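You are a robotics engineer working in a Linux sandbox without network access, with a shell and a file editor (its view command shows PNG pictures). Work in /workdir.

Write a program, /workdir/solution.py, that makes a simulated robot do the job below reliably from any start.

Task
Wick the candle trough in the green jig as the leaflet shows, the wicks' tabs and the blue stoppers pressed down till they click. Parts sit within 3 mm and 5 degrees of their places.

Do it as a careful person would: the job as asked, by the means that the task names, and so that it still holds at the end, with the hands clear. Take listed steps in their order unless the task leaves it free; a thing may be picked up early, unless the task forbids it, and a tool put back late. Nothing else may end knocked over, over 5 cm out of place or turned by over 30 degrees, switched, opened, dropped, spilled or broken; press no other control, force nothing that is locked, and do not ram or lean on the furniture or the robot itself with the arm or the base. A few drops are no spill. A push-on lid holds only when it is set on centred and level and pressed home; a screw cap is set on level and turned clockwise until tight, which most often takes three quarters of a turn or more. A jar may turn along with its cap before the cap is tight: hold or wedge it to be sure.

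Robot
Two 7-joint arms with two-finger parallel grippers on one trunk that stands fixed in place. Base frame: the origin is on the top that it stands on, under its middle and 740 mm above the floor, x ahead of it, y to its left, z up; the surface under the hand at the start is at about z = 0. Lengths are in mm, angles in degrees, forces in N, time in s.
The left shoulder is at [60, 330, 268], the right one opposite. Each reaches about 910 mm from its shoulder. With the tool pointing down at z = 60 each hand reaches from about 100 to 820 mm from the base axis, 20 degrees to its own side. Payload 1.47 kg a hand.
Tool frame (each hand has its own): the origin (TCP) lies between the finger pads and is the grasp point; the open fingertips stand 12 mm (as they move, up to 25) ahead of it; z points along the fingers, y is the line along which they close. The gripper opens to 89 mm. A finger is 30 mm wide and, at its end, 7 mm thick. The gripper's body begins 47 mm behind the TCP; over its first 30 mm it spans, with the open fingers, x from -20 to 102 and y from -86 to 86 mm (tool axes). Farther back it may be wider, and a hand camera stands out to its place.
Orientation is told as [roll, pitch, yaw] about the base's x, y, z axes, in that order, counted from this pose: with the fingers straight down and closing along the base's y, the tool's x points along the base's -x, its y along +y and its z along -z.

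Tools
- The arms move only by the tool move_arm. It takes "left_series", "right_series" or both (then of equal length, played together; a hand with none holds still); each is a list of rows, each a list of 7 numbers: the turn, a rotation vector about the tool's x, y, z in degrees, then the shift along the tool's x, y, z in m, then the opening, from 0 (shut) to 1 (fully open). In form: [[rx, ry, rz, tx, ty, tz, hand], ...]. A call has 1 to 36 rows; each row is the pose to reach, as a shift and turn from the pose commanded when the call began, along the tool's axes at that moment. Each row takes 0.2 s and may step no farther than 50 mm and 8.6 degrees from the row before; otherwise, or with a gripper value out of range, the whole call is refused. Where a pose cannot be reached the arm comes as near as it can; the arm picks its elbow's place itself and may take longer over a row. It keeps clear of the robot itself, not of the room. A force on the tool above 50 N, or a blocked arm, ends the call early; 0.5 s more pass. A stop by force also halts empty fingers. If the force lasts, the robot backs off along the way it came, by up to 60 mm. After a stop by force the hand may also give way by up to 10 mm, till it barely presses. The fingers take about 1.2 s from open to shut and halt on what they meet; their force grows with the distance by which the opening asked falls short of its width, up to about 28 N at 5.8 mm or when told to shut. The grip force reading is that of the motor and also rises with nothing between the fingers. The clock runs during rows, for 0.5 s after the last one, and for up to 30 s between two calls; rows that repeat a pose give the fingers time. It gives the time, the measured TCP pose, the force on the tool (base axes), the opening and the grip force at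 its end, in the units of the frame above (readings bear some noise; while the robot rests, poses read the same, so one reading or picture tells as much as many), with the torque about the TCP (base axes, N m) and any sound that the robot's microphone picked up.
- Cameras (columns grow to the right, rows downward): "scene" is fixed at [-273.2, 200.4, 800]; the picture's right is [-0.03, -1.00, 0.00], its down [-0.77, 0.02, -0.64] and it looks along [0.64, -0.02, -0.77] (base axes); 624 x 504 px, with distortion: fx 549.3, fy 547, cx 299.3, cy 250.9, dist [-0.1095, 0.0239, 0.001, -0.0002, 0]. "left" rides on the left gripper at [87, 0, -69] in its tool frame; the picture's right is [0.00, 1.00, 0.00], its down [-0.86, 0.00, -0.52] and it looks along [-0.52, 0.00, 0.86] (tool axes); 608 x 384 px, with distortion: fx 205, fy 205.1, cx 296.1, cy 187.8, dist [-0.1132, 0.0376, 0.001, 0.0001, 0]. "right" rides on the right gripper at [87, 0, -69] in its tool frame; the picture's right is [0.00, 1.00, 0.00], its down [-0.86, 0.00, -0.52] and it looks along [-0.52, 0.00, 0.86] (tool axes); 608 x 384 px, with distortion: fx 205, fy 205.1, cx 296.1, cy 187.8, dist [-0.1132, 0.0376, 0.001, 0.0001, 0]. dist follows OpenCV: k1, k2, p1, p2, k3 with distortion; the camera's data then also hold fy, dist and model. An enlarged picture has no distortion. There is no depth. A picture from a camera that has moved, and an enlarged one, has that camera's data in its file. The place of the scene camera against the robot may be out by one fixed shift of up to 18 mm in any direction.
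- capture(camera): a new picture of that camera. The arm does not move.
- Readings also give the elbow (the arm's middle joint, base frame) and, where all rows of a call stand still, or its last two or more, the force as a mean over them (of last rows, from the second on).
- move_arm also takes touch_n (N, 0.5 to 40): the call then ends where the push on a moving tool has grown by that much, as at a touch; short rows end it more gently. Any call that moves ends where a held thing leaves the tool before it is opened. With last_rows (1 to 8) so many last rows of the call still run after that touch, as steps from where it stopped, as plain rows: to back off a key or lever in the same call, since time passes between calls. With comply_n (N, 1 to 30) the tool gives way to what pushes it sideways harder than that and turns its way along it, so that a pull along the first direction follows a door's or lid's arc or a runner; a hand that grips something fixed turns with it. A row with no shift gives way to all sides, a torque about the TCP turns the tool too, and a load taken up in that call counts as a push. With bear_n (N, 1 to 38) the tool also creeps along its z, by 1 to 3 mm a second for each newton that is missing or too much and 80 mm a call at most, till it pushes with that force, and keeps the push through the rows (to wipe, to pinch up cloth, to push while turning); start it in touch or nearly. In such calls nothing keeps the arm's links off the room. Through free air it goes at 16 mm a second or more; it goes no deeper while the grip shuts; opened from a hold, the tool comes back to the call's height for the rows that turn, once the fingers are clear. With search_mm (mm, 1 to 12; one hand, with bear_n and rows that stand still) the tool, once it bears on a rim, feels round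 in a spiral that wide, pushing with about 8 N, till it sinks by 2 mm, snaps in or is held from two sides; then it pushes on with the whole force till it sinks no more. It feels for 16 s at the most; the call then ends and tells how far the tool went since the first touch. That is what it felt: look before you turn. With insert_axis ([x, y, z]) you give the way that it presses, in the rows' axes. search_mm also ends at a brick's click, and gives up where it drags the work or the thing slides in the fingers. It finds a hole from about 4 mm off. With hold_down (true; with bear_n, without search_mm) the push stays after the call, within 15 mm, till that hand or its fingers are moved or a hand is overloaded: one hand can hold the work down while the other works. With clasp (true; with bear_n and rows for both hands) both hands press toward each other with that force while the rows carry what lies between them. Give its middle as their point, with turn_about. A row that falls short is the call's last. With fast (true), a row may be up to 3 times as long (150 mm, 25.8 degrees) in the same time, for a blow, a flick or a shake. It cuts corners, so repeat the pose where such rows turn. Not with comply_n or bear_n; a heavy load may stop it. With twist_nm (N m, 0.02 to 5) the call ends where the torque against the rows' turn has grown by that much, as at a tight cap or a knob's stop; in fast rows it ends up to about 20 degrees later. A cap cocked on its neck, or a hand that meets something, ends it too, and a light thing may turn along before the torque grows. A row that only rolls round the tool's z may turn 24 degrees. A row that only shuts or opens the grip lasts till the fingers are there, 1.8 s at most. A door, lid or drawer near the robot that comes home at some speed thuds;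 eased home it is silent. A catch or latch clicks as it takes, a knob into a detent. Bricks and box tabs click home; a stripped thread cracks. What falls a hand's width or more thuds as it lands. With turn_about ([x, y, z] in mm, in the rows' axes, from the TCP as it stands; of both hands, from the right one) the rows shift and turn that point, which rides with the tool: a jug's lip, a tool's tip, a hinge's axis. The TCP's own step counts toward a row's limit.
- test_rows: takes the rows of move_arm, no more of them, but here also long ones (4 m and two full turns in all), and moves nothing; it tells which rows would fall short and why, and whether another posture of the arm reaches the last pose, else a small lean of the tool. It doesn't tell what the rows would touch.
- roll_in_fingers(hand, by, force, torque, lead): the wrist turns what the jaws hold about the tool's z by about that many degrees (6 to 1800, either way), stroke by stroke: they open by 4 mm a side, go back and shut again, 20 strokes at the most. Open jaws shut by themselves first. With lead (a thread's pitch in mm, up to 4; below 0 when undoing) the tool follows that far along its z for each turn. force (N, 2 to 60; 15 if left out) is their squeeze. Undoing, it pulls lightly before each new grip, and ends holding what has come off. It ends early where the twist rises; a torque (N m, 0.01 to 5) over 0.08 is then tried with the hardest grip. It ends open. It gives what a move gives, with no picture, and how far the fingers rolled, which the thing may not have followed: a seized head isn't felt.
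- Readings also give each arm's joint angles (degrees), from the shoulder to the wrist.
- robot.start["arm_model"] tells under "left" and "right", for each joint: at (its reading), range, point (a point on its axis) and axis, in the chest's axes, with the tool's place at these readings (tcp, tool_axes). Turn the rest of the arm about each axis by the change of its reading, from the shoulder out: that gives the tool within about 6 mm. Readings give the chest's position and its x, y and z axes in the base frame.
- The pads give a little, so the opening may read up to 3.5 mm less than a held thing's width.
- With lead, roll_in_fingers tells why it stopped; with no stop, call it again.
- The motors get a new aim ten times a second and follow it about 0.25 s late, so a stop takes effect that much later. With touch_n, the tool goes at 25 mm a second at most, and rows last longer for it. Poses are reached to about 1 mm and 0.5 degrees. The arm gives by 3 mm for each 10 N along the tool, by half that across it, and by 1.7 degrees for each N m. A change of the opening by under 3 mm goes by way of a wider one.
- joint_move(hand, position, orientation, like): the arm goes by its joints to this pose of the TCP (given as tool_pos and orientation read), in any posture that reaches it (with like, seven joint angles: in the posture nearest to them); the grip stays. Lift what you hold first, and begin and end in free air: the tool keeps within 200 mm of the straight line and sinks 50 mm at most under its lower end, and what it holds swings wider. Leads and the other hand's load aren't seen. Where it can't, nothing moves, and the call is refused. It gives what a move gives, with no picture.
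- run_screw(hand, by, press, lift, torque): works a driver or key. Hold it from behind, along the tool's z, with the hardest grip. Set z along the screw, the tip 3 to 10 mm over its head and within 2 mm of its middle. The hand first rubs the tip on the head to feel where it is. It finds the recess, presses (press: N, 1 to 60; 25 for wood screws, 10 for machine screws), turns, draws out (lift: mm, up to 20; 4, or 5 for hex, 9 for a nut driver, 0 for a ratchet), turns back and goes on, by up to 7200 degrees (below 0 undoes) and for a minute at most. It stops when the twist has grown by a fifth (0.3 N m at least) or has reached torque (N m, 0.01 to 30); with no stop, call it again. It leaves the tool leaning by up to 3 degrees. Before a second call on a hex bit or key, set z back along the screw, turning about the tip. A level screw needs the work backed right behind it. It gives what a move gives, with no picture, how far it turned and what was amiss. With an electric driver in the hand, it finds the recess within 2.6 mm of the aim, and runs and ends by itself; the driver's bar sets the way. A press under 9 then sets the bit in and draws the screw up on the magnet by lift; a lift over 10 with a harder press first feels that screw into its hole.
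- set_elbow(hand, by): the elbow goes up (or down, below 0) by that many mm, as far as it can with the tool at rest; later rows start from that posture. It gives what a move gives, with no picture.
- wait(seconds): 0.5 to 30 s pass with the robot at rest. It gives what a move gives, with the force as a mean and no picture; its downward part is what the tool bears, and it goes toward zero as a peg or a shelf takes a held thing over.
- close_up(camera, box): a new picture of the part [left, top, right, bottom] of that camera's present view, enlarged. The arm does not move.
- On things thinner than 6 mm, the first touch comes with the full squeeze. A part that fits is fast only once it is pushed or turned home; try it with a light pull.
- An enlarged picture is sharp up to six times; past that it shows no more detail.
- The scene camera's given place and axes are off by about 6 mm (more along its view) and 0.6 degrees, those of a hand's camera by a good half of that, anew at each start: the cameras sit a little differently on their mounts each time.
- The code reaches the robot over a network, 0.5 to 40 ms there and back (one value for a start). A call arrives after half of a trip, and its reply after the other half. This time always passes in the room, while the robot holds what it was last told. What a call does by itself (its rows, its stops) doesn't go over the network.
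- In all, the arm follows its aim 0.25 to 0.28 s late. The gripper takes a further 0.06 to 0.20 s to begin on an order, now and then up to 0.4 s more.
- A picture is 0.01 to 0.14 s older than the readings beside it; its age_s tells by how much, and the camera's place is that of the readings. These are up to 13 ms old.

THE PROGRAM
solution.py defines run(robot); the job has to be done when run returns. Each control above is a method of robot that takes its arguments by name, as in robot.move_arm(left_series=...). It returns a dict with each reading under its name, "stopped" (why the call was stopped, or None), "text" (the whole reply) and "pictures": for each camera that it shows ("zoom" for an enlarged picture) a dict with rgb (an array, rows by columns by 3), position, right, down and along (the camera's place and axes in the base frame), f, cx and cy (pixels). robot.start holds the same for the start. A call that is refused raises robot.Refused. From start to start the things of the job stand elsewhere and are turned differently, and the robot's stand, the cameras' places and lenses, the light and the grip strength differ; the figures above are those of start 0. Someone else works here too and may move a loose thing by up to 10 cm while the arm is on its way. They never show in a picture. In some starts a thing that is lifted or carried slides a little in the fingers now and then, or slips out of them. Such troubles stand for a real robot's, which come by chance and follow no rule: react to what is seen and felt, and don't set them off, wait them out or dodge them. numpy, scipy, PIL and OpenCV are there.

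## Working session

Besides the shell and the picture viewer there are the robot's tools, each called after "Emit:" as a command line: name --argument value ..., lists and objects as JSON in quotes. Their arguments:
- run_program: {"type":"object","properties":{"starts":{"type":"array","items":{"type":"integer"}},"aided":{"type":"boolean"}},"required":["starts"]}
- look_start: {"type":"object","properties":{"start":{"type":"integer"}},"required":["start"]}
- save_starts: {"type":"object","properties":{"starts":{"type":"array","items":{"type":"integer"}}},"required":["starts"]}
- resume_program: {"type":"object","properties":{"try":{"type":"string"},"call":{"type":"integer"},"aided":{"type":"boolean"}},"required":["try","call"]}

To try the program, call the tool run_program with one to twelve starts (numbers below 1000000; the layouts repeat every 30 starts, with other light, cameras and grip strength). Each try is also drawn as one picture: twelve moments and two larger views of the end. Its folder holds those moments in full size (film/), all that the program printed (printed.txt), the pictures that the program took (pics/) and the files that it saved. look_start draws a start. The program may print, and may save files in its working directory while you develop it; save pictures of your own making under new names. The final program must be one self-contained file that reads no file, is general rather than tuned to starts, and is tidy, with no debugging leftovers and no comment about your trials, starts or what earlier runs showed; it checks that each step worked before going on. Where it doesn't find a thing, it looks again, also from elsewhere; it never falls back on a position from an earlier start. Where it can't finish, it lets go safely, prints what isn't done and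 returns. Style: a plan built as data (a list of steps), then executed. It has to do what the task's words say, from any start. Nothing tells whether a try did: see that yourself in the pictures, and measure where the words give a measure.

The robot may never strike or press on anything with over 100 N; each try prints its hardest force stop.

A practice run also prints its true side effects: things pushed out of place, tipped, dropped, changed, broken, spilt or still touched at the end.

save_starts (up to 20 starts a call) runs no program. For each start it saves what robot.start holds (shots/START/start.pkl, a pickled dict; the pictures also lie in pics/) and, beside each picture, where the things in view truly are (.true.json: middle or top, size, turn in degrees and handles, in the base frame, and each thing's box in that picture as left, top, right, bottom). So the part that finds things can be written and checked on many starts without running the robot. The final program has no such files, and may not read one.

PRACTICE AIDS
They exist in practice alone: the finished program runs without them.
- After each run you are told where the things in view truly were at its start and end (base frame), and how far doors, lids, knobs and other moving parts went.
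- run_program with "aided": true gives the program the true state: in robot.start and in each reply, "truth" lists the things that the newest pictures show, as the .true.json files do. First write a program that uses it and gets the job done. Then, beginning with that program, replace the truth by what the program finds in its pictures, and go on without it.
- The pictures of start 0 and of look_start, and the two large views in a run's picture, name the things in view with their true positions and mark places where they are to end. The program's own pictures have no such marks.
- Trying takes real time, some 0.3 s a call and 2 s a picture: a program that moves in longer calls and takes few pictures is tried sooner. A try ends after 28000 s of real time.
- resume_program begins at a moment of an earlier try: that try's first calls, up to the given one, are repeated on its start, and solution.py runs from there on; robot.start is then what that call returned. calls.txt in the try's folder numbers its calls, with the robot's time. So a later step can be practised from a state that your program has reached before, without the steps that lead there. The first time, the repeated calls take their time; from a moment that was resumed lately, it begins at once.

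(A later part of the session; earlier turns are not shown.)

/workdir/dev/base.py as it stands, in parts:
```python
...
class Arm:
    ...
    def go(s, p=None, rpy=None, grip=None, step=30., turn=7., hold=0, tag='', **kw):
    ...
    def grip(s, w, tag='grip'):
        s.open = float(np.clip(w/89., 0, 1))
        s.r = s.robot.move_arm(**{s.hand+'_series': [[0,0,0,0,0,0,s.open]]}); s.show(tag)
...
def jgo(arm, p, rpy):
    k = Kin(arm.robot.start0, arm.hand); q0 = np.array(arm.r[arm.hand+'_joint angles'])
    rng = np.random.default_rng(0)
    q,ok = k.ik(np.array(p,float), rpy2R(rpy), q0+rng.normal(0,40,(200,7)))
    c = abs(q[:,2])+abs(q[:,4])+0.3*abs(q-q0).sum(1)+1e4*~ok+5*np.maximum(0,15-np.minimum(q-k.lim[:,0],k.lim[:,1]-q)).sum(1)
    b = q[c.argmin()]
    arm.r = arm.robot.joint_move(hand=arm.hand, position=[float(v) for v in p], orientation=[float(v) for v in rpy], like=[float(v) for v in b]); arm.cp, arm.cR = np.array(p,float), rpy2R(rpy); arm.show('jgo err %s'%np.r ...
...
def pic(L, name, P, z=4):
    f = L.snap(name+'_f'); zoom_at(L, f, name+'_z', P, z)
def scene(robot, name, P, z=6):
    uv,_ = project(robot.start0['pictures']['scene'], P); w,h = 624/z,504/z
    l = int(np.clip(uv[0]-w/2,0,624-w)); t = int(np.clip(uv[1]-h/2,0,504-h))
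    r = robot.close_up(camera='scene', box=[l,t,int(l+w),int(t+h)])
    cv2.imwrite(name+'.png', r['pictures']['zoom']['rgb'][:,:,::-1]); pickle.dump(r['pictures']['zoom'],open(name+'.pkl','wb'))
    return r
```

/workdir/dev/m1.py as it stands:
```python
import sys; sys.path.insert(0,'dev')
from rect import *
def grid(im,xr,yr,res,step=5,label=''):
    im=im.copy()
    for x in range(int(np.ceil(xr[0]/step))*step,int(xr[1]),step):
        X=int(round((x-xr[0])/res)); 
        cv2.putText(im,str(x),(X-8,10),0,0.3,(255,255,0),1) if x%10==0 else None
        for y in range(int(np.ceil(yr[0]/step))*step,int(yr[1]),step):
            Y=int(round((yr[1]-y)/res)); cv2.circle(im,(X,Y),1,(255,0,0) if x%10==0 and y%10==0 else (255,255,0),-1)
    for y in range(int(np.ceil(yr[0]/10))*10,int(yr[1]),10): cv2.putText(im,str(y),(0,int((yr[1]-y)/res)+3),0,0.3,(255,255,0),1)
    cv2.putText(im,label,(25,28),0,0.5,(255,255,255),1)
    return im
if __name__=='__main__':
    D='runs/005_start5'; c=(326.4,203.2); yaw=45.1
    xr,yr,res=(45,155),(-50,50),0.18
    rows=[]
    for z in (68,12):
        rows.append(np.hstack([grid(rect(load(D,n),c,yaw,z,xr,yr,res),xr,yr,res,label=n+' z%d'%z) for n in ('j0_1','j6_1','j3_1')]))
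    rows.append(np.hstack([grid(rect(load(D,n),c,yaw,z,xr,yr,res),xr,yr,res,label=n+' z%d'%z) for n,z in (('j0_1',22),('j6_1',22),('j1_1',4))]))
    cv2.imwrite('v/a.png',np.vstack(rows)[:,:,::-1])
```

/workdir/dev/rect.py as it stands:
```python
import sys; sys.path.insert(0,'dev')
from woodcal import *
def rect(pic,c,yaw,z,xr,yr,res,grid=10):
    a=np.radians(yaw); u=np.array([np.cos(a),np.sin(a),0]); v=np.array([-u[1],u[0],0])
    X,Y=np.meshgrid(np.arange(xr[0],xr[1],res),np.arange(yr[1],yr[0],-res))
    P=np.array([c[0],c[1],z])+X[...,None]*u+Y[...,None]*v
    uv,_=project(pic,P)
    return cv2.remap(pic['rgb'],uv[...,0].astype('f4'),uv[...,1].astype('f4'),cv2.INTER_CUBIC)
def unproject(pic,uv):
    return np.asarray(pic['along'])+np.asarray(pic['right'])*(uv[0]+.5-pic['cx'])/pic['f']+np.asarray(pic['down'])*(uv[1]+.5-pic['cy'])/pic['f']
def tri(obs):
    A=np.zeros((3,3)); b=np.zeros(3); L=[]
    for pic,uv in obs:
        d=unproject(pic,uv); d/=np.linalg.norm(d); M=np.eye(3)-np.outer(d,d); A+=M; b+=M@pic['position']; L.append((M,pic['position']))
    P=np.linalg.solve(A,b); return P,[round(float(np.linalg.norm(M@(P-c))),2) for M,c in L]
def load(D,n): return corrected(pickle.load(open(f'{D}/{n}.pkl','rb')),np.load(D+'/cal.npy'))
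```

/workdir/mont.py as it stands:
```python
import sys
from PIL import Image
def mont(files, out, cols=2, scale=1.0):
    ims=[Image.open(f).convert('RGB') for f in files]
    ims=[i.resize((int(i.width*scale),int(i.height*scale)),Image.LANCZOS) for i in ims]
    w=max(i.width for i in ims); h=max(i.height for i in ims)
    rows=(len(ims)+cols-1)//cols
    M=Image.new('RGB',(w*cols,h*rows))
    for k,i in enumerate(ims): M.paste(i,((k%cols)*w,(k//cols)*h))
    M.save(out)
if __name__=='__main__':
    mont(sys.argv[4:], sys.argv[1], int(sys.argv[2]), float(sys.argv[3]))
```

Emit:
resume_program --try "runs/006_start5" --call 60 --aided true

```text
start 5: the program crashed; ended at 98 s after 36 calls; force stops 0; side effects: wk bar is still touched; picture: runs/007_start5/film.png
truly, at the start (base frame, mm): candle trough middle [606.0, 388.0, 23.0], turned -150.0 degrees; centring bar middle [354.0, 448.0, 16.0], turned -136.0 degrees; trough wick middle [255.0, 25.0, 51.0], turned -124.0 degrees; wick stopper middle [148.0, 216.0, 18.0], turned -112.0 degrees; trough wick middle [231.0, -12.0, 51.0], turned -124.0 degrees; wick stopper middle [130.0, 175.0, 18.0], turned -112.0 degrees; trough wick middle [206.0, -50.0, 51.0], turned -124.0 degrees; wick stopper middle [112.0, 134.0, 18.0], turned -112.0 degrees; leaflet middle [610.0, 29.0, 133.0], turned -132.0 degrees; bar rest middle [345.0, 458.0, 6.0], turned -136.0 degrees; wick holder middle [231.0, -12.0, 7.0], turned -124.0 degrees; stopper holder middle [130.0, 175.0, 7.0], turned -114.0 degrees
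truly, at the end (base frame, mm): candle trough middle [326.0, 203.0, 35.0], turned -135.0 degrees; centring bar middle [342.0, 288.0, 344.0], turned -136.0 degrees; trough wick middle [385.0, 261.0, 57.0], turned -135.0 degrees; wick stopper middle [148.0, 216.0, 18.0], turned -112.0 degrees; trough wick middle [326.0, 203.0, 62.0], turned -134.0 degrees; wick stopper middle [130.0, 175.0, 18.0], turned -112.0 degrees; trough wick middle [196.0, 0.0, 15.0], turned -171.0 degrees; wick stopper middle [112.0, 134.0, 18.0], turned -112.0 degrees; leaflet middle [610.0, 29.0, 133.0], turned -132.0 degrees; bar rest middle [345.0, 457.0, 6.0], turned -136.0 degrees; wick holder middle [230.0, -11.0, 7.0], turned -124.0 degrees; stopper holder middle [130.0, 175.0, 7.0], turned -114.0 degrees
 42.2, -99.5]  []
grip t 86.7 [291.0, 167.7, 104.8] [0.2, -0.1, 45.2] F [-0.5, -0.5, 0.1] w 30.0 0.0 q [35.1, -25.6, 0.0, 163.7, -0.2, 42.1, -99.5]  []
 err [-0.4 -0.4  1.1] t 88.2 [290.7, 167.4, 231.1] [0.1, -0.1, 45.2] F [0.4, -0.5, -0.2] w 30.0 0.0 q [35.5, -38.4, -0.2, 149.7, -0.2, 68.7, -99.3]  []
snap wa_f 0.6s taken
snap wa_z 0.6s 1.85 times; it has an f, cx and cy of its own
jgo err [-0.3  0.  -0.4] t 90.4 [353.7, 448.0, 149.6] [0.1, 0.1, 44.1] F [-0.2, -0.5, -0.7] w 30.0 0.0 q [-20.1, -24.1, -1.8, 154.0, -1.0, 50.1, -157.0]  []
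 err [-0.3  0.3  0.5] t 91.8 [353.7, 448.3, 33.5] [0.1, 0.2, 44.1] F [0.4, 0.3, 0.3] w 44.9 0.2 q [-18.7, -3.6, -3.3, 160.1, -0.7, 23.7, -157.3]  []
grip t 93.1 [353.6, 448.2, 33.6] [0.1, 0.1, 44.1] F [0.0, 0.7, 0.4] w 22.0 20.9 q [-18.7, -3.7, -3.3, 160.2, -0.7, 23.6, -157.3]  []
 err [-0.4  1.   1.2] t 94.4 [353.6, 449.0, 151.2] [0.1, 0.0, 44.1] F [0.2, -0.3, -0.8] w 22.0 20.4 q [-20.1, -24.2, -1.9, 153.8, -1.1, 50.4, -157.1]  []
snap bh_f 0.8s taken
snap bh_z 0.7s 1.84 times; it has an f, cx and cy of its own
jgo err [-0.4 -0.2  0.1] t 95.9 [329.6, 299.8, 300.1] [0.2, 0.1, 44.1] F [0.2, 0.2, -1.5] w 22.0 20.3 q [7.5, -41.3, -0.7, 140.1, -0.5, 81.5, -128.9]  []
jgo err [ 0.3 -0.2 -0.7] t 97.7 [330.3, 299.8, 349.3] [-70.0, -0.1, 44.0] F [0.4, 0.3, -0.5] w 22.0 20.9 q [0.7, -84.5, -31.9, 172.4, 32.0, 52.6, -162.7]  []
Traceback (most recent call last):
  File "solution.py", line 125, in run
    jgo(L, [330,300,350], [-130,0,44]); scene(robot,'bu2',L.p,6);  jgo(L, [330,300,350], [-70,0,44]);jgo(L, [330,300,300], [0,0,44])
    ~~~^^^^^^^^^^^^^^^^^^^^^^^^^^^^^^^
  File "solution.py", line 95, in jgo
    arm.r = arm.robot.joint_move(hand=arm.hand, position=[float(v) for v in p], orientation=[float(v) for v in rpy], like=[float(v) for v in b]); arm.cp, arm.cR = np.array(p,float), rpy2R(rpy); arm.show('jgo err %s'%np.round(arm.p-arm.cp,1))
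            ~~~~~~~~~~~~~~~~~~~~^^^^^^^^^^^^^^^^^^^^^^^^^^^^^^^^^^^^^^^^^^^^^^^^^^^^^^^^^^^^^^^^^^^^^^^^^^^^^^^^^^^^^^^^^^^^^^^^^^^^^^^^^^^^^^^^
Refused: it found no way there; nothing moved
```

```bash
cd /workdir; d=$(ls -d runs/* | tail -1); echo $d; grep -v ^snap $d/printed.txt | sed 's/ q \[[^]]*\]//' | cut -c1-330; tail -3 $d/calls.txt; ls $d
```

```text
runs/007_start5
['stopped', 'text', 'time_s', 'left_tool_pos', 'left_orientation', 'left_force', 'left_moment', 'left_gripper_width', 'left_grip_force', 'left_joint angles', 'left_elbow', 'right_tool_pos', 'right_orientation', 'right_force', 'right_moment', 'right_gripper_width', 'right_grip_force', 'right_joint angles', 'right_elbow', 'chest p
grip t 55.4 [326.6, 203.0, 111.5] [0.2, 0.3, 45.1] F [-0.1, -0.7, 0.7] w 30.1 0.1  []
 err [-1.  -0.2 -3.3] t 56.8 [325.6, 202.8, 208.2] [0.2, 0.3, 45.0] F [-0.9, 0.0, -0.1] w 30.1 0.0  []
jgo err [ 0.  -0.3  0.2] t 58.6 [255.0, 25.2, 200.2] [0.0, 0.1, 55.9] F [0.0, 0.2, 0.6] w 30.1 0.1  []
 err [-0.2  0.1 -0.1] t 59.9 [254.8, 25.6, 99.9] [0.1, 0.1, 55.9] F [0.7, 0.7, -0.1] w 30.1 0.1  []
grip t 61.3 [254.6, 25.4, 100.1] [0.1, 0.1, 55.9] F [0.3, 0.4, -0.2] w 2.3 18.0  []
 err [-0.4 -0.7  1. ] t 62.8 [254.6, 24.8, 231.0] [0.1, 0.1, 56.0] F [0.2, 0.6, 0.0] w 2.3 16.9  []
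jgo err [-0.4  0.6 -0.3] t 64.8 [361.3, 239.2, 229.7] [-0.1, 0.1, 45.2] F [0.1, -0.4, -0.1] w 2.3 17.8  []
 err [ 0.   0.2 -0.2] t 66.1 [361.7, 238.8, 119.8] [-0.1, 0.0, 45.2] F [-0.1, -0.1, 0.2] w 2.3 17.6  []
press err [ 1.  -0.7 -0. ] t 69.2 [362.7, 237.9, 113.9] [0.0, 0.1, 45.2] F [-0.2, 0.9, 2.3] w 2.3 17.3 STOP ["stopped in row 12 (left hand): the force on the tool changed by as much as was asked; the commanded pose now lies on the row's line, as far along as the tool got"]
grip t 70.3 [361.4, 238.4, 113.9] [0.0, 0.1, 45.2] F [0.0, 0.1, 0.0] w 29.9 0.1  []
 err [-0.2 -0.  -0.6] t 71.6 [361.5, 238.6, 229.4] [-0.1, 0.0, 45.2] F [0.0, 0.1, -0.1] w 29.9 0.0  []
jgo err [-0.3 -0.3  0.3] t 73.9 [205.2, -49.8, 200.3] [0.1, 0.0, 55.8] F [0.3, -0.3, -0.2] w 29.9 0.0  []
 err [-0.4  0.2 -0.5] t 75.2 [205.1, -49.3, 99.5] [0.1, -0.1, 55.8] F [-0.8, -0.4, 0.2] w 29.9 0.0  []
grip t 76.7 [205.0, -49.3, 100.5] [0.1, 0.0, 55.8] F [0.6, -0.5, 0.4] w 2.4 17.3  []
 err [ 0.2 -1.2  0. ] t 78.6 [205.7, -50.7, 230.9] [-0.1, 0.1, 55.8] F [0.7, 0.1, 0.5] w 0.0 17.4 STOP ['stopped in row 5 (left hand): the held thing left the tool; the commanded pose is now the measured one']
jgo err [0.1 0.2 0.1] t 80.5 [291.2, 168.0, 230.1] [0.1, -0.1, 45.2] F [-0.8, -0.7, -0.4] w 0.0 17.4  []
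 err [-0.1  0.  -0.3] t 81.8 [291.0, 167.8, 119.7] [0.3, -0.1, 45.2] F [0.3, -0.3, -0.2] w 0.0 16.9  []
press err [-0.  -0.2  0. ] t 85.4 [291.1, 167.6, 105.0] [0.2, -0.1, 45.2] F [-0.2, -0.4, -0.5] w 0.0 16.8  []
grip t 86.7 [291.0, 167.7, 104.8] [0.2, -0.1, 45.2] F [-0.5, -0.5, 0.1] w 30.0 0.0  []
 err [-0.4 -0.4  1.1] t 88.2 [290.7, 167.4, 231.1] [0.1, -0.1, 45.2] F [0.4, -0.5, -0.2] w 30.0 0.0  []
jgo err [-0.3  0.  -0.4] t 90.4 [353.7, 448.0, 149.6] [0.1, 0.1, 44.1] F [-0.2, -0.5, -0.7] w 30.0 0.0  []
 err [-0.3  0.3  0.5] t 91.8 [353.7, 448.3, 33.5] [0.1, 0.2, 44.1] F [0.4, 0.3, 0.3] w 44.9 0.2  []
grip t 93.1 [353.6, 448.2, 33.6] [0.1, 0.1, 44.1] F [0.0, 0.7, 0.4] w 22.0 20.9  []
 err [-0.4  1.   1.2] t 94.4 [353.6, 449.0, 151.2] [0.1, 0.0, 44.1] F [0.2, -0.3, -0.8] w 22.0 20.4  []
jgo err [-0.4 -0.2  0.1] t 95.9 [329.6, 299.8, 300.1] [0.2, 0.1, 44.1] F [0.2, 0.2, -1.5] w 22.0 20.3  []
jgo err [ 0.3 -0.2 -0.7] t 97.7 [330.3, 299.8, 349.3] [-70.0, -0.1, 44.0] F [0.4, 0.3, -0.5] w 22.0 20.9  []
Traceback (most recent call last):
  File "solution.py", line 125, in run
    jgo(L, [330,300,350], [-130,0,44]); scene(robot,'bu2',L.p,6);  jgo(L, [330,300,350], [-70,0,44]);jgo(L, [330,300,300], [0,0,44])
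    ~~~^^^^^^^^^^^^^^^^^^^^^^^^^^^^^^^
  File "solution.py", line 95, in jgo
    arm.r = arm.robot.joint_move(hand=arm.hand, position=[float(v) for v in p], orientation=[float(v) for v in rpy], like=[float(v) for v in b]); arm.cp, arm.cR = np.array(p,float), rpy2R(rpy); arm.show('jgo err %s'%np.round(arm.p-arm.cp,1))
            ~~~~~~~~~~~~~~~~~~~~^^^^^^^^^^^^^^^^^^^^^^^^^^^^^^^^^^^^^^^^^^^^^^^^^^^^^^^^^^^^^^^^^^^^^^^^^^^^^^^^^^^^^^^^^^^^^^^^^^^^^^^^^^^^^^^^
Refused: it found no way there; nothing moved
93 95.9 s joint_move
94 97.7 s joint_move
95 97.7 s close_up
bh_f.pkl
bh_f.png
bh_z.pkl
bh_z.png
bu.pkl
bu.png
calls.txt
film
film.png
pics
printed.txt
solution.py
w-1_f.pkl
w-1_f.png
w-1_z.pkl
w-1_z.png
w1_f.pkl
w1_f.png
w1_z.pkl
w1_z.png
wa_f.pkl
wa_f.png
wa_z.pkl
wa_z.png
```

```bash
cd /workdir; d=runs/007_start5; python3 mont.py v/a.png 3 1 $d/{w1_z,w1_f,wa_z,wa_f,bh_z,bu}.png; ls $d/film; python3 -c "
from PIL import Image; print(Image.open('$d/film.png').size)"
```

```text
00_0s.png
01_10s.png
02_16s.png
03_28s.png
04_39s.png
05_45s.png
06_57s.png
07_63s.png
08_75s.png
09_87s.png
10_92s.png
11_98s.png
(1280, 1000)
```

View /workdir/v/a.png

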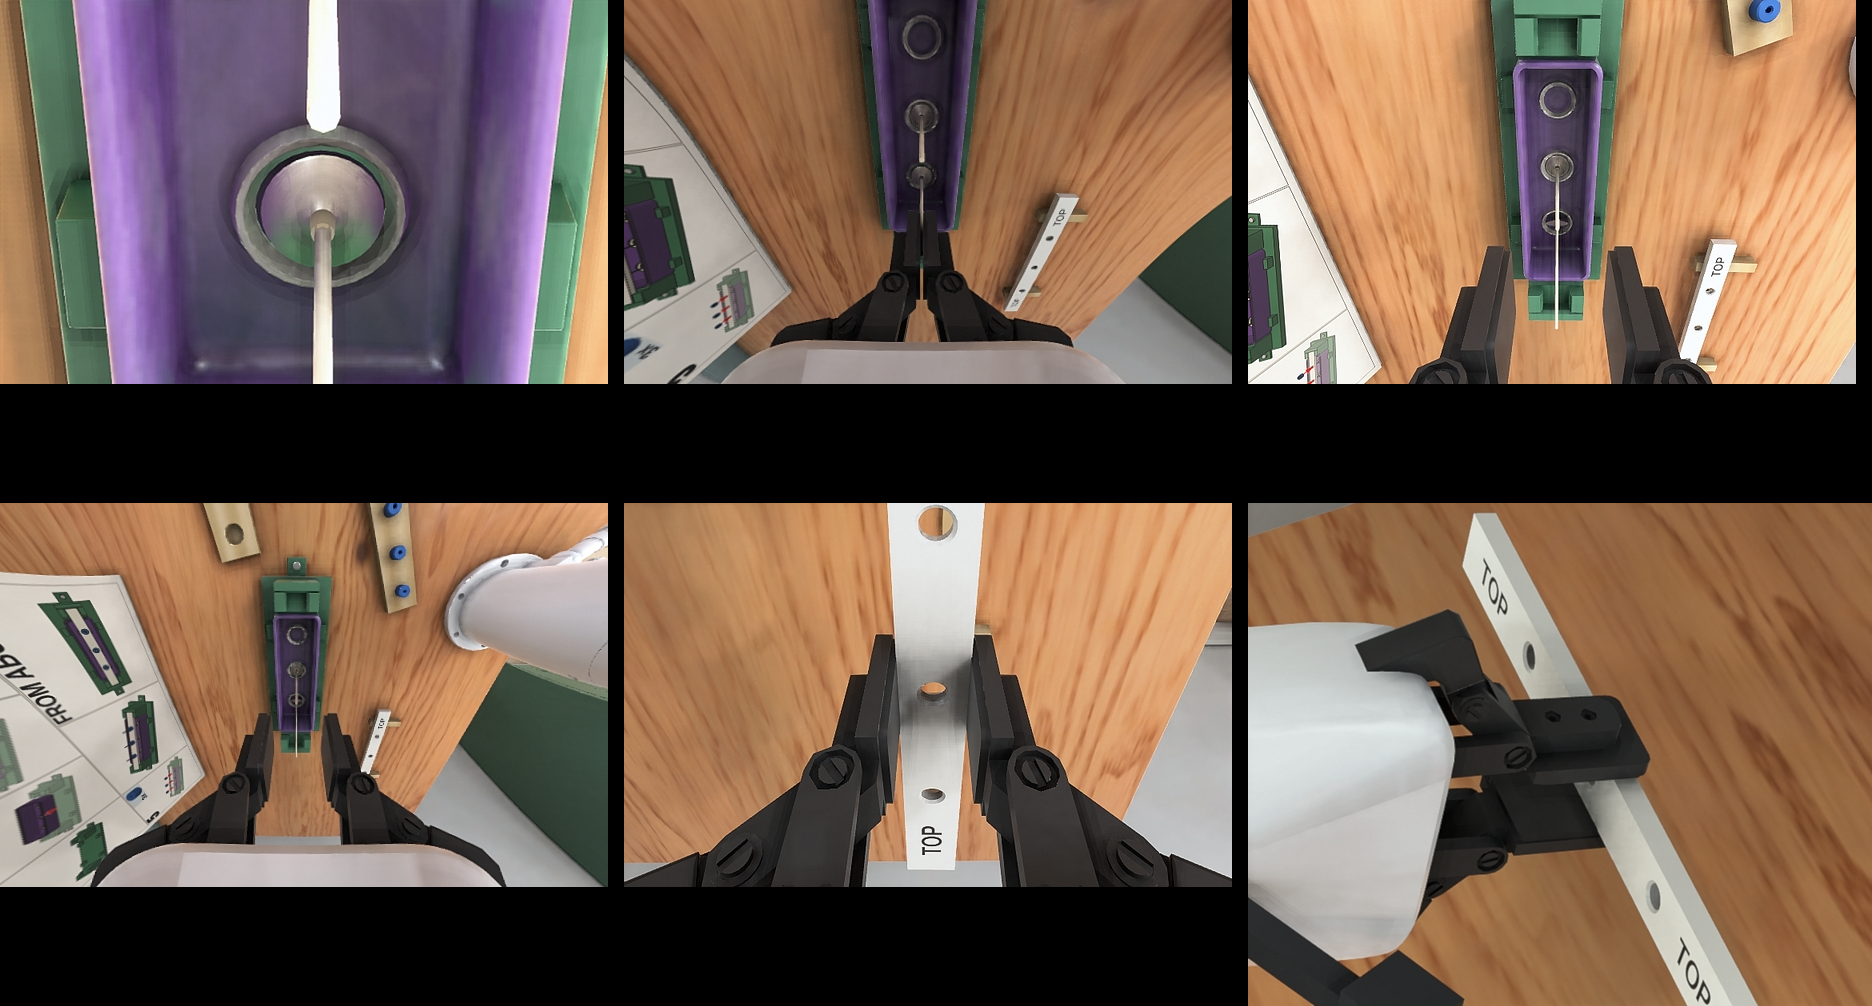

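View /workdir/runs/007_start5/film.png

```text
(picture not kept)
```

```bash
cd /workdir; cp runs/005_start5/cal.npy runs/006_start5/; cp runs/005_start5/cal.npy runs/007_start5/; cat > dev/m2.py <<'EOF'
import sys; sys.path.insert(0,'dev')
from m1 import *
D='runs/005_start5'
rows=[]
def R(D,n,c,yaw,z,xr,yr,res,step=5): return grid(rect(load(D,n),c,yaw,z,xr,yr,res),xr,yr,res,step,label=n+' z%g'%z)
xr,yr,res=(-100,100),(-35,35),0.22
rows.append(np.hstack([R(D,n,(606,388),30,46,xr,yr,res) for n in('t9_0','t10_0')]))
rows.append(np.hstack([R(D,n,(606,388),30,9,xr,yr,res) for n in('t9_0','t10_0')]))
xr,yr,res=(-20,20),(-20,20),0.088
rows.append(np.hstack([R(D,n,(606,388),30,z,xr,yr,res) for z in (9,5) for n in('t9_1','t10_1')]))
rows.append(np.hstack([R(D,'b11_1',(354,448),44,20,xr,yr,res),R(D,'b12_1',(354,448),44,20,xr,yr,res),R(D,'s13_1',(130,175),66,27,xr,yr,res),R(D,'w15_1',(231,-12),56,14,xr,yr,res)]))
xr,yr,res=(-120,120),(-20,20),0.265
rows.append(np.hstack([R(D,n,(354,448),44,20,xr,yr,res) for n in('b11_0','b12_0')]))
w=min(r.shape[1] for r in rows)
cv2.imwrite('v/a.png',np.vstack([r[:,:w] for r in rows])[:,:,::-1])
EOF
python3 dev/m2.py
```

```text
(no output)
```

View /workdir/v/a.png

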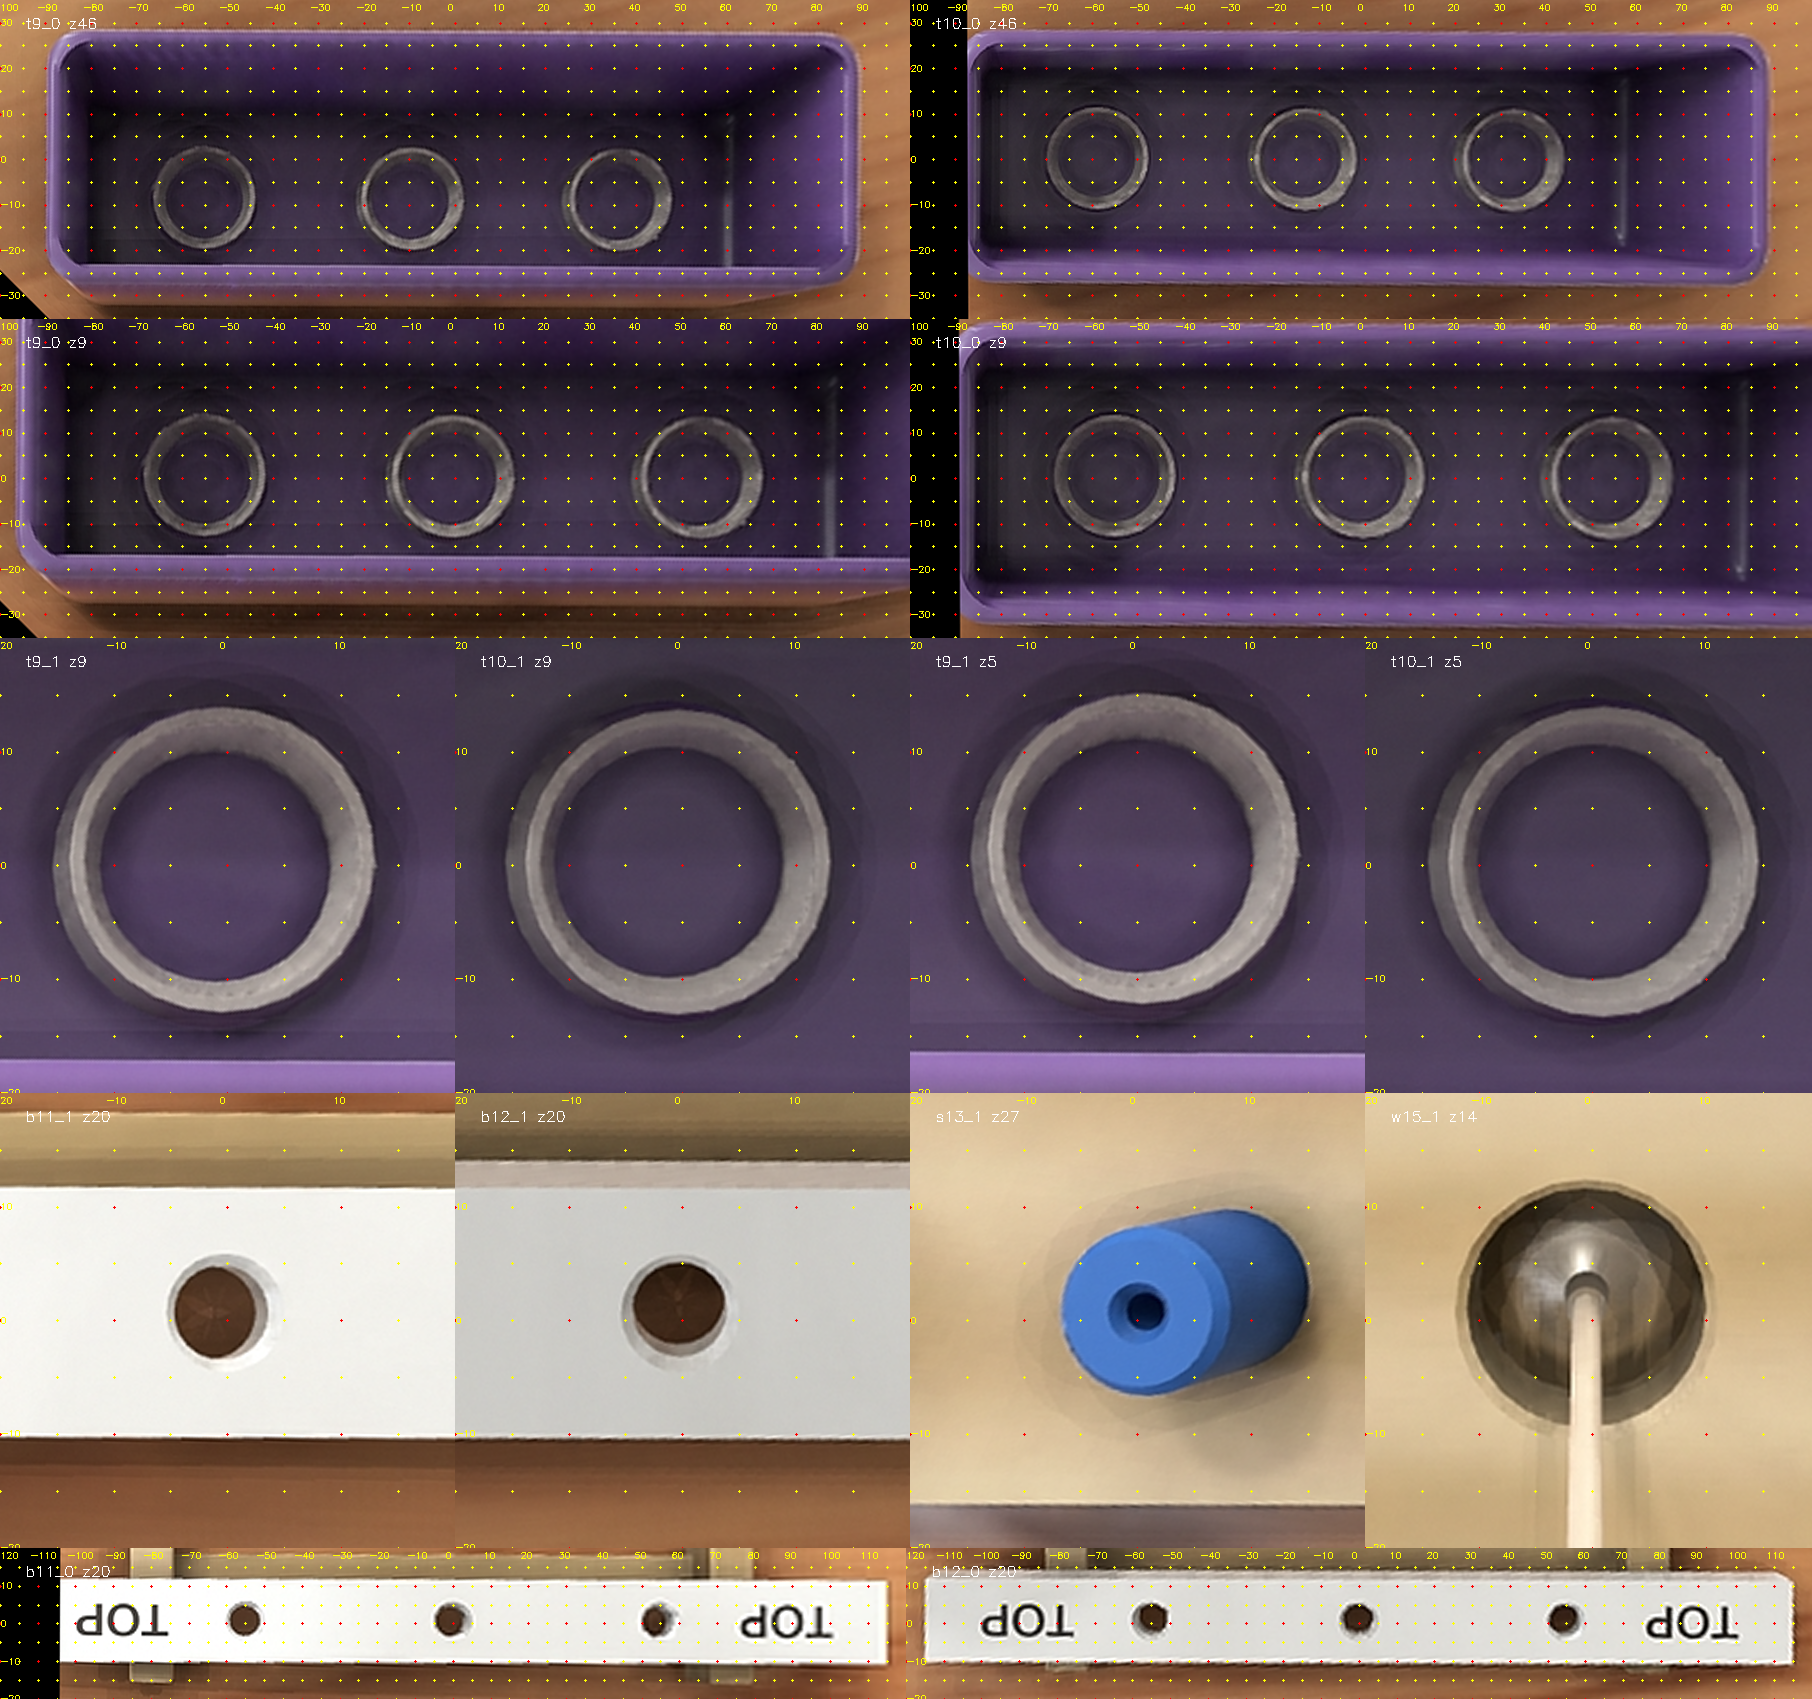

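```bash
cd /workdir; cat > dev/e5.py <<'EOF'
def run(robot):
    robot.start0 = robot.start
    L = Arm(robot, 'left')
    S = np.array([163,131,0.])
    jgo(L, S+Z*150, [0,0,23]); L.go(S+Z*41,grip=35); pic(L,'s0',S+Z*27,4); L.grip(0); pic(L,'s1',S+Z*27,4); L.go(S+Z*150); pic(L,'s2',L.p-Z*14,5)
    jgo(L, [330,400,250], [0,0,0]); jgo(L, [330,600,250], [50,0,0]); jgo(L, [350,750,300], [95,0,0]); scene(robot,'su',L.p+[0,15,0],6)
    jgo(L, [350,750,300], [60,0,0]); scene(robot,'su2',L.p+[0,12,-8],6)
    jgo(L, [330,400,250], [0,0,0]); 
    for i,(o,p) in enumerate((([0,0,0],[400,450,150]),([0,0,90],[400,450,150]))):
        jgo(L, p, o); scene(robot,'g%d'%i,L.p+Z*90,2)
    jgo(L, S+Z*150, [0,0,23]); L.go(S+Z*50); L.go(S+Z*38,step=2,touch_n=5); L.grip(40); L.go(S+Z*150)
    B = np.array([472,490,0.])
    jgo(L, B+Z*150, [0,0,36]); L.go(B+Z*33,grip=45); L.grip(0); L.go(B+Z*150)
    jgo(L, [330,600,250], [50,0,0]); jgo(L, [350,750,300], [95,0,0]); scene(robot,'bu',L.p+[30,15,0],5)
    jgo(L, [350,750,300], [60,0,0]); scene(robot,'bu2',L.p+[30,12,-8],5)
    jgo(L, [330,400,250], [0,0,0]); jgo(L, B+Z*150, [0,0,36]); L.go(B+Z*34); L.grip(89); L.go(B+Z*150)
    for i,(o,p) in enumerate((([0,0,0],[400,450,150]),([0,0,90],[400,450,150]))):
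        jgo(L, p, o); scene(robot,'h%d'%i,L.p+Z*90,2)
    scene(robot,'pole',np.array([0,0,100.]),3)
EOF
cat dev/base.py dev/e5.py > solution.py
```

```text
(no output)
```

Emit:
run_program --starts '[3]' --aided true

```text
start 3: the program ran to its end; ended at 55 s after 45 calls; force stops 0; side effects: none; picture: runs/008_start3/film.png
truly, at the start (base frame, mm): candle trough middle [620.0, 303.0, 23.0], turned -112.0 degrees; centring bar middle [472.0, 490.0, 16.0], turned -144.0 degrees; trough wick middle [184.0, 15.0, 51.0], turned -136.0 degrees; wick stopper middle [163.0, 131.0, 18.0], turned -155.0 degrees; trough wick middle [152.0, -17.0, 51.0], turned -136.0 degrees; wick stopper middle [121.0, 113.0, 18.0], turned -155.0 degrees; trough wick middle [120.0, -48.0, 51.0], turned -136.0 degrees; wick stopper middle [80.0, 96.0, 18.0], turned -155.0 degrees; leaflet middle [459.0, -23.0, 133.0], turned -122.0 degrees; wick holder middle [152.0, -17.0, 7.0], turned -136.0 degrees; stopper holder middle [121.0, 113.0, 7.0], turned -157.0 degrees; bar rest middle [464.0, 500.0, 6.0], turned -144.0 degrees
truly, at the end (base frame, mm): candle trough middle [620.0, 303.0, 23.0], turned -112.0 degrees; centring bar middle [471.0, 491.0, 16.0], turned -144.0 degrees; trough wick middle [184.0, 15.0, 51.0], turned -136.0 degrees; wick stopper middle [163.0, 132.0, 18.0], turned -134.0 degrees; trough wick middle [152.0, -17.0, 51.0], turned -136.0 degrees; wick stopper middle [121.0, 114.0, 18.0], turned -154.0 degrees; trough wick middle [120.0, -48.0, 51.0], turned -136.0 degrees; wick stopper middle [80.0, 96.0, 18.0], turned -154.0 degrees; bar rest middle [464.0, 500.0, 6.0], turned -144.0 degrees; leaflet middle [459.0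, -23.0, 133.0], turned -122.0 degrees; wick holder middle [152.0, -17.0, 7.0], turned -136.0 degrees; stopper holder middle [121.0, 114.0, 7.0], turned -157.0 degrees
ch as was asked; the commanded pose now lies on the row's line, as far along as the tool got"]
grip t 27.1 [162.0, 130.3, 43.6] [0.1, 0.0, 23.0] F [0.3, -0.3, 0.2] w 40.4 0.1 q [62.9, -26.5, 0.2, 177.9, 0.1, 28.7, -94.1]  []
 err [-1.  -1.5 -0.2] t 28.4 [162.0, 129.5, 149.8] [-0.1, 0.0, 23.0] F [-0.1, -0.6, 0.5] w 40.4 0.0 q [63.0, -49.2, 0.0, 169.0, 0.0, 60.1, -94.0]  []
jgo err [ 0.   0.6 -0.3] t 30.9 [472.0, 490.6, 149.7] [-0.2, 0.1, 35.8] F [-1.2, 0.1, -0.2] w 40.4 0.1 q [-14.6, 0.6, -6.8, 130.0, 0.3, 49.5, -165.8]  []
 err [-0.8  1.9  1. ] t 32.2 [471.2, 491.9, 34.0] [-0.1, 0.1, 35.8] F [0.7, 0.8, -0.1] w 45.4 0.0 q [-18.6, 15.0, -2.9, 134.7, 1.7, 30.4, -167.0]  []
grip t 33.7 [471.3, 492.0, 34.4] [-0.1, 0.1, 35.8] F [0.2, 0.0, 0.1] w 21.9 25.4 q [-18.6, 14.9, -2.9, 134.7, 1.7, 30.4, -167.0]  []
 err [-2.  -1.   0.7] t 35.1 [470.0, 489.0, 150.7] [-0.1, 0.1, 35.8] F [0.3, 0.7, -0.6] w 21.9 26.4 q [-18.3, 0.2, -3.0, 130.3, 0.2, 49.6, -165.6]  []
jgo err [-0.5 -0.3  0.2] t 37.1 [329.5, 599.7, 250.2] [50.0, 0.1, 0.2] F [-0.4, -0.3, 0.1] w 21.9 26.2 q [-21.7, -32.4, -2.9, 155.1, -63.5, 53.3, -165.4]  []
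jgo err [0.2 0.  0.2] t 39.0 [350.2, 750.0, 300.2] [95.2, 0.1, 0.0] F [-0.8, 0.7, -0.6] w 21.9 25.4 q [-31.2, -4.5, -2.7, 146.5, -121.0, 74.4, -122.3]  []
jgo err [ 0.3 -0.4 -0.3] t 40.8 [350.3, 749.6, 299.7] [60.1, 0.1, -0.2] F [0.4, -0.4, -0.7] w 21.9 25.6 q [-42.8, -14.4, -2.0, 137.6, -82.8, 38.5, -163.1]  []
jgo err [-0.1 -0.1 -0.4] t 44.0 [329.9, 399.9, 249.6] [0.1, 0.0, -0.1] F [-0.3, -0.7, -0.7] w 21.9 25.6 q [40.1, -55.2, -39.7, 145.3, -32.0, 83.7, -161.5]  []
jgo err [-0.1 -0.2 -0.9] t 46.0 [471.9, 489.8, 149.1] [0.2, 0.1, 35.9] F [0.5, -0.2, -0.7] w 21.9 25.7 q [-17.7, 0.7, -3.5, 129.9, -0.2, 49.6, -165.1]  []
 err [-0.2  1.3  0.2] t 47.3 [471.8, 491.3, 34.2] [-0.1, -0.1, 36.0] F [0.5, 0.5, 2.2] w 21.9 26.2 q [-18.2, 14.9, -3.1, 134.8, 1.6, 30.1, -166.6]  []
grip t 49.5 [471.5, 491.3, 33.8] [-0.1, -0.1, 36.0] F [0.7, -0.4, 0.8] w 88.4 0.0 q [-18.2, 14.9, -3.1, 134.9, 1.6, 30.1, -166.7]  []
 err [ 1.7  1.8 -0.8] t 50.8 [473.7, 491.8, 149.2] [-0.1, -0.1, 36.0] F [0.6, -0.7, -0.8] w 88.4 0.0 q [-18.1, 0.9, -3.2, 129.7, 0.1, 49.2, -165.5]  []
jgo err [ 0.2 -0.5 -0.6] t 53.0 [400.2, 449.5, 149.4] [0.1, 0.0, -0.1] F [-0.9, -0.5, -0.4] w 88.4 0.1 q [57.4, -47.6, -70.0, 142.3, -48.7, 67.8, -161.0]  []
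jgo err [ 0.3 -0.5 -0.6] t 55.4 [400.3, 449.5, 149.4] [0.0, -0.1, 89.9] F [-0.1, 0.5, -0.4] w 88.4 0.0 q [-19.4, -14.7, 0.1, 146.2, -0.1, 48.5, -109.4]  []
```

```bash
cd /workdir; d=$(ls -d runs/* | tail -1); echo $d; grep -v ^snap $d/printed.txt | sed 's/ q \[[^]]*\]//' | cut -c1-230 | grep -e STOP -e grip -e rror -e heard;  python3 mont.py v/a.png 3 1 $d/{s0_z,s1_z,s2_z,su,su2,bu,bu2,g0,g1,h0,h1,pole}.png
```

```text
runs/008_start3
grip t 4.8 [160.5, 130.4, 39.8] [-0.2, 0.1, 22.9] F [-0.8, -0.9, 0.4] w 14.6 25.7  []
 err [-1.  -0.8 -0. ] t 25.7 [162.0, 130.2, 43.6] [0.1, 0.0, 23.0] F [-0.6, -0.5, 0.9] w 14.3 26.2 STOP ["stopped in row 6 (left hand): the force on the tool changed by as much as was asked; the commanded pose now lies on the row'
grip t 27.1 [162.0, 130.3, 43.6] [0.1, 0.0, 23.0] F [0.3, -0.3, 0.2] w 40.4 0.1  []
grip t 33.7 [471.3, 492.0, 34.4] [-0.1, 0.1, 35.8] F [0.2, 0.0, 0.1] w 21.9 25.4  []
grip t 49.5 [471.5, 491.3, 33.8] [-0.1, -0.1, 36.0] F [0.7, -0.4, 0.8] w 88.4 0.0  []
```

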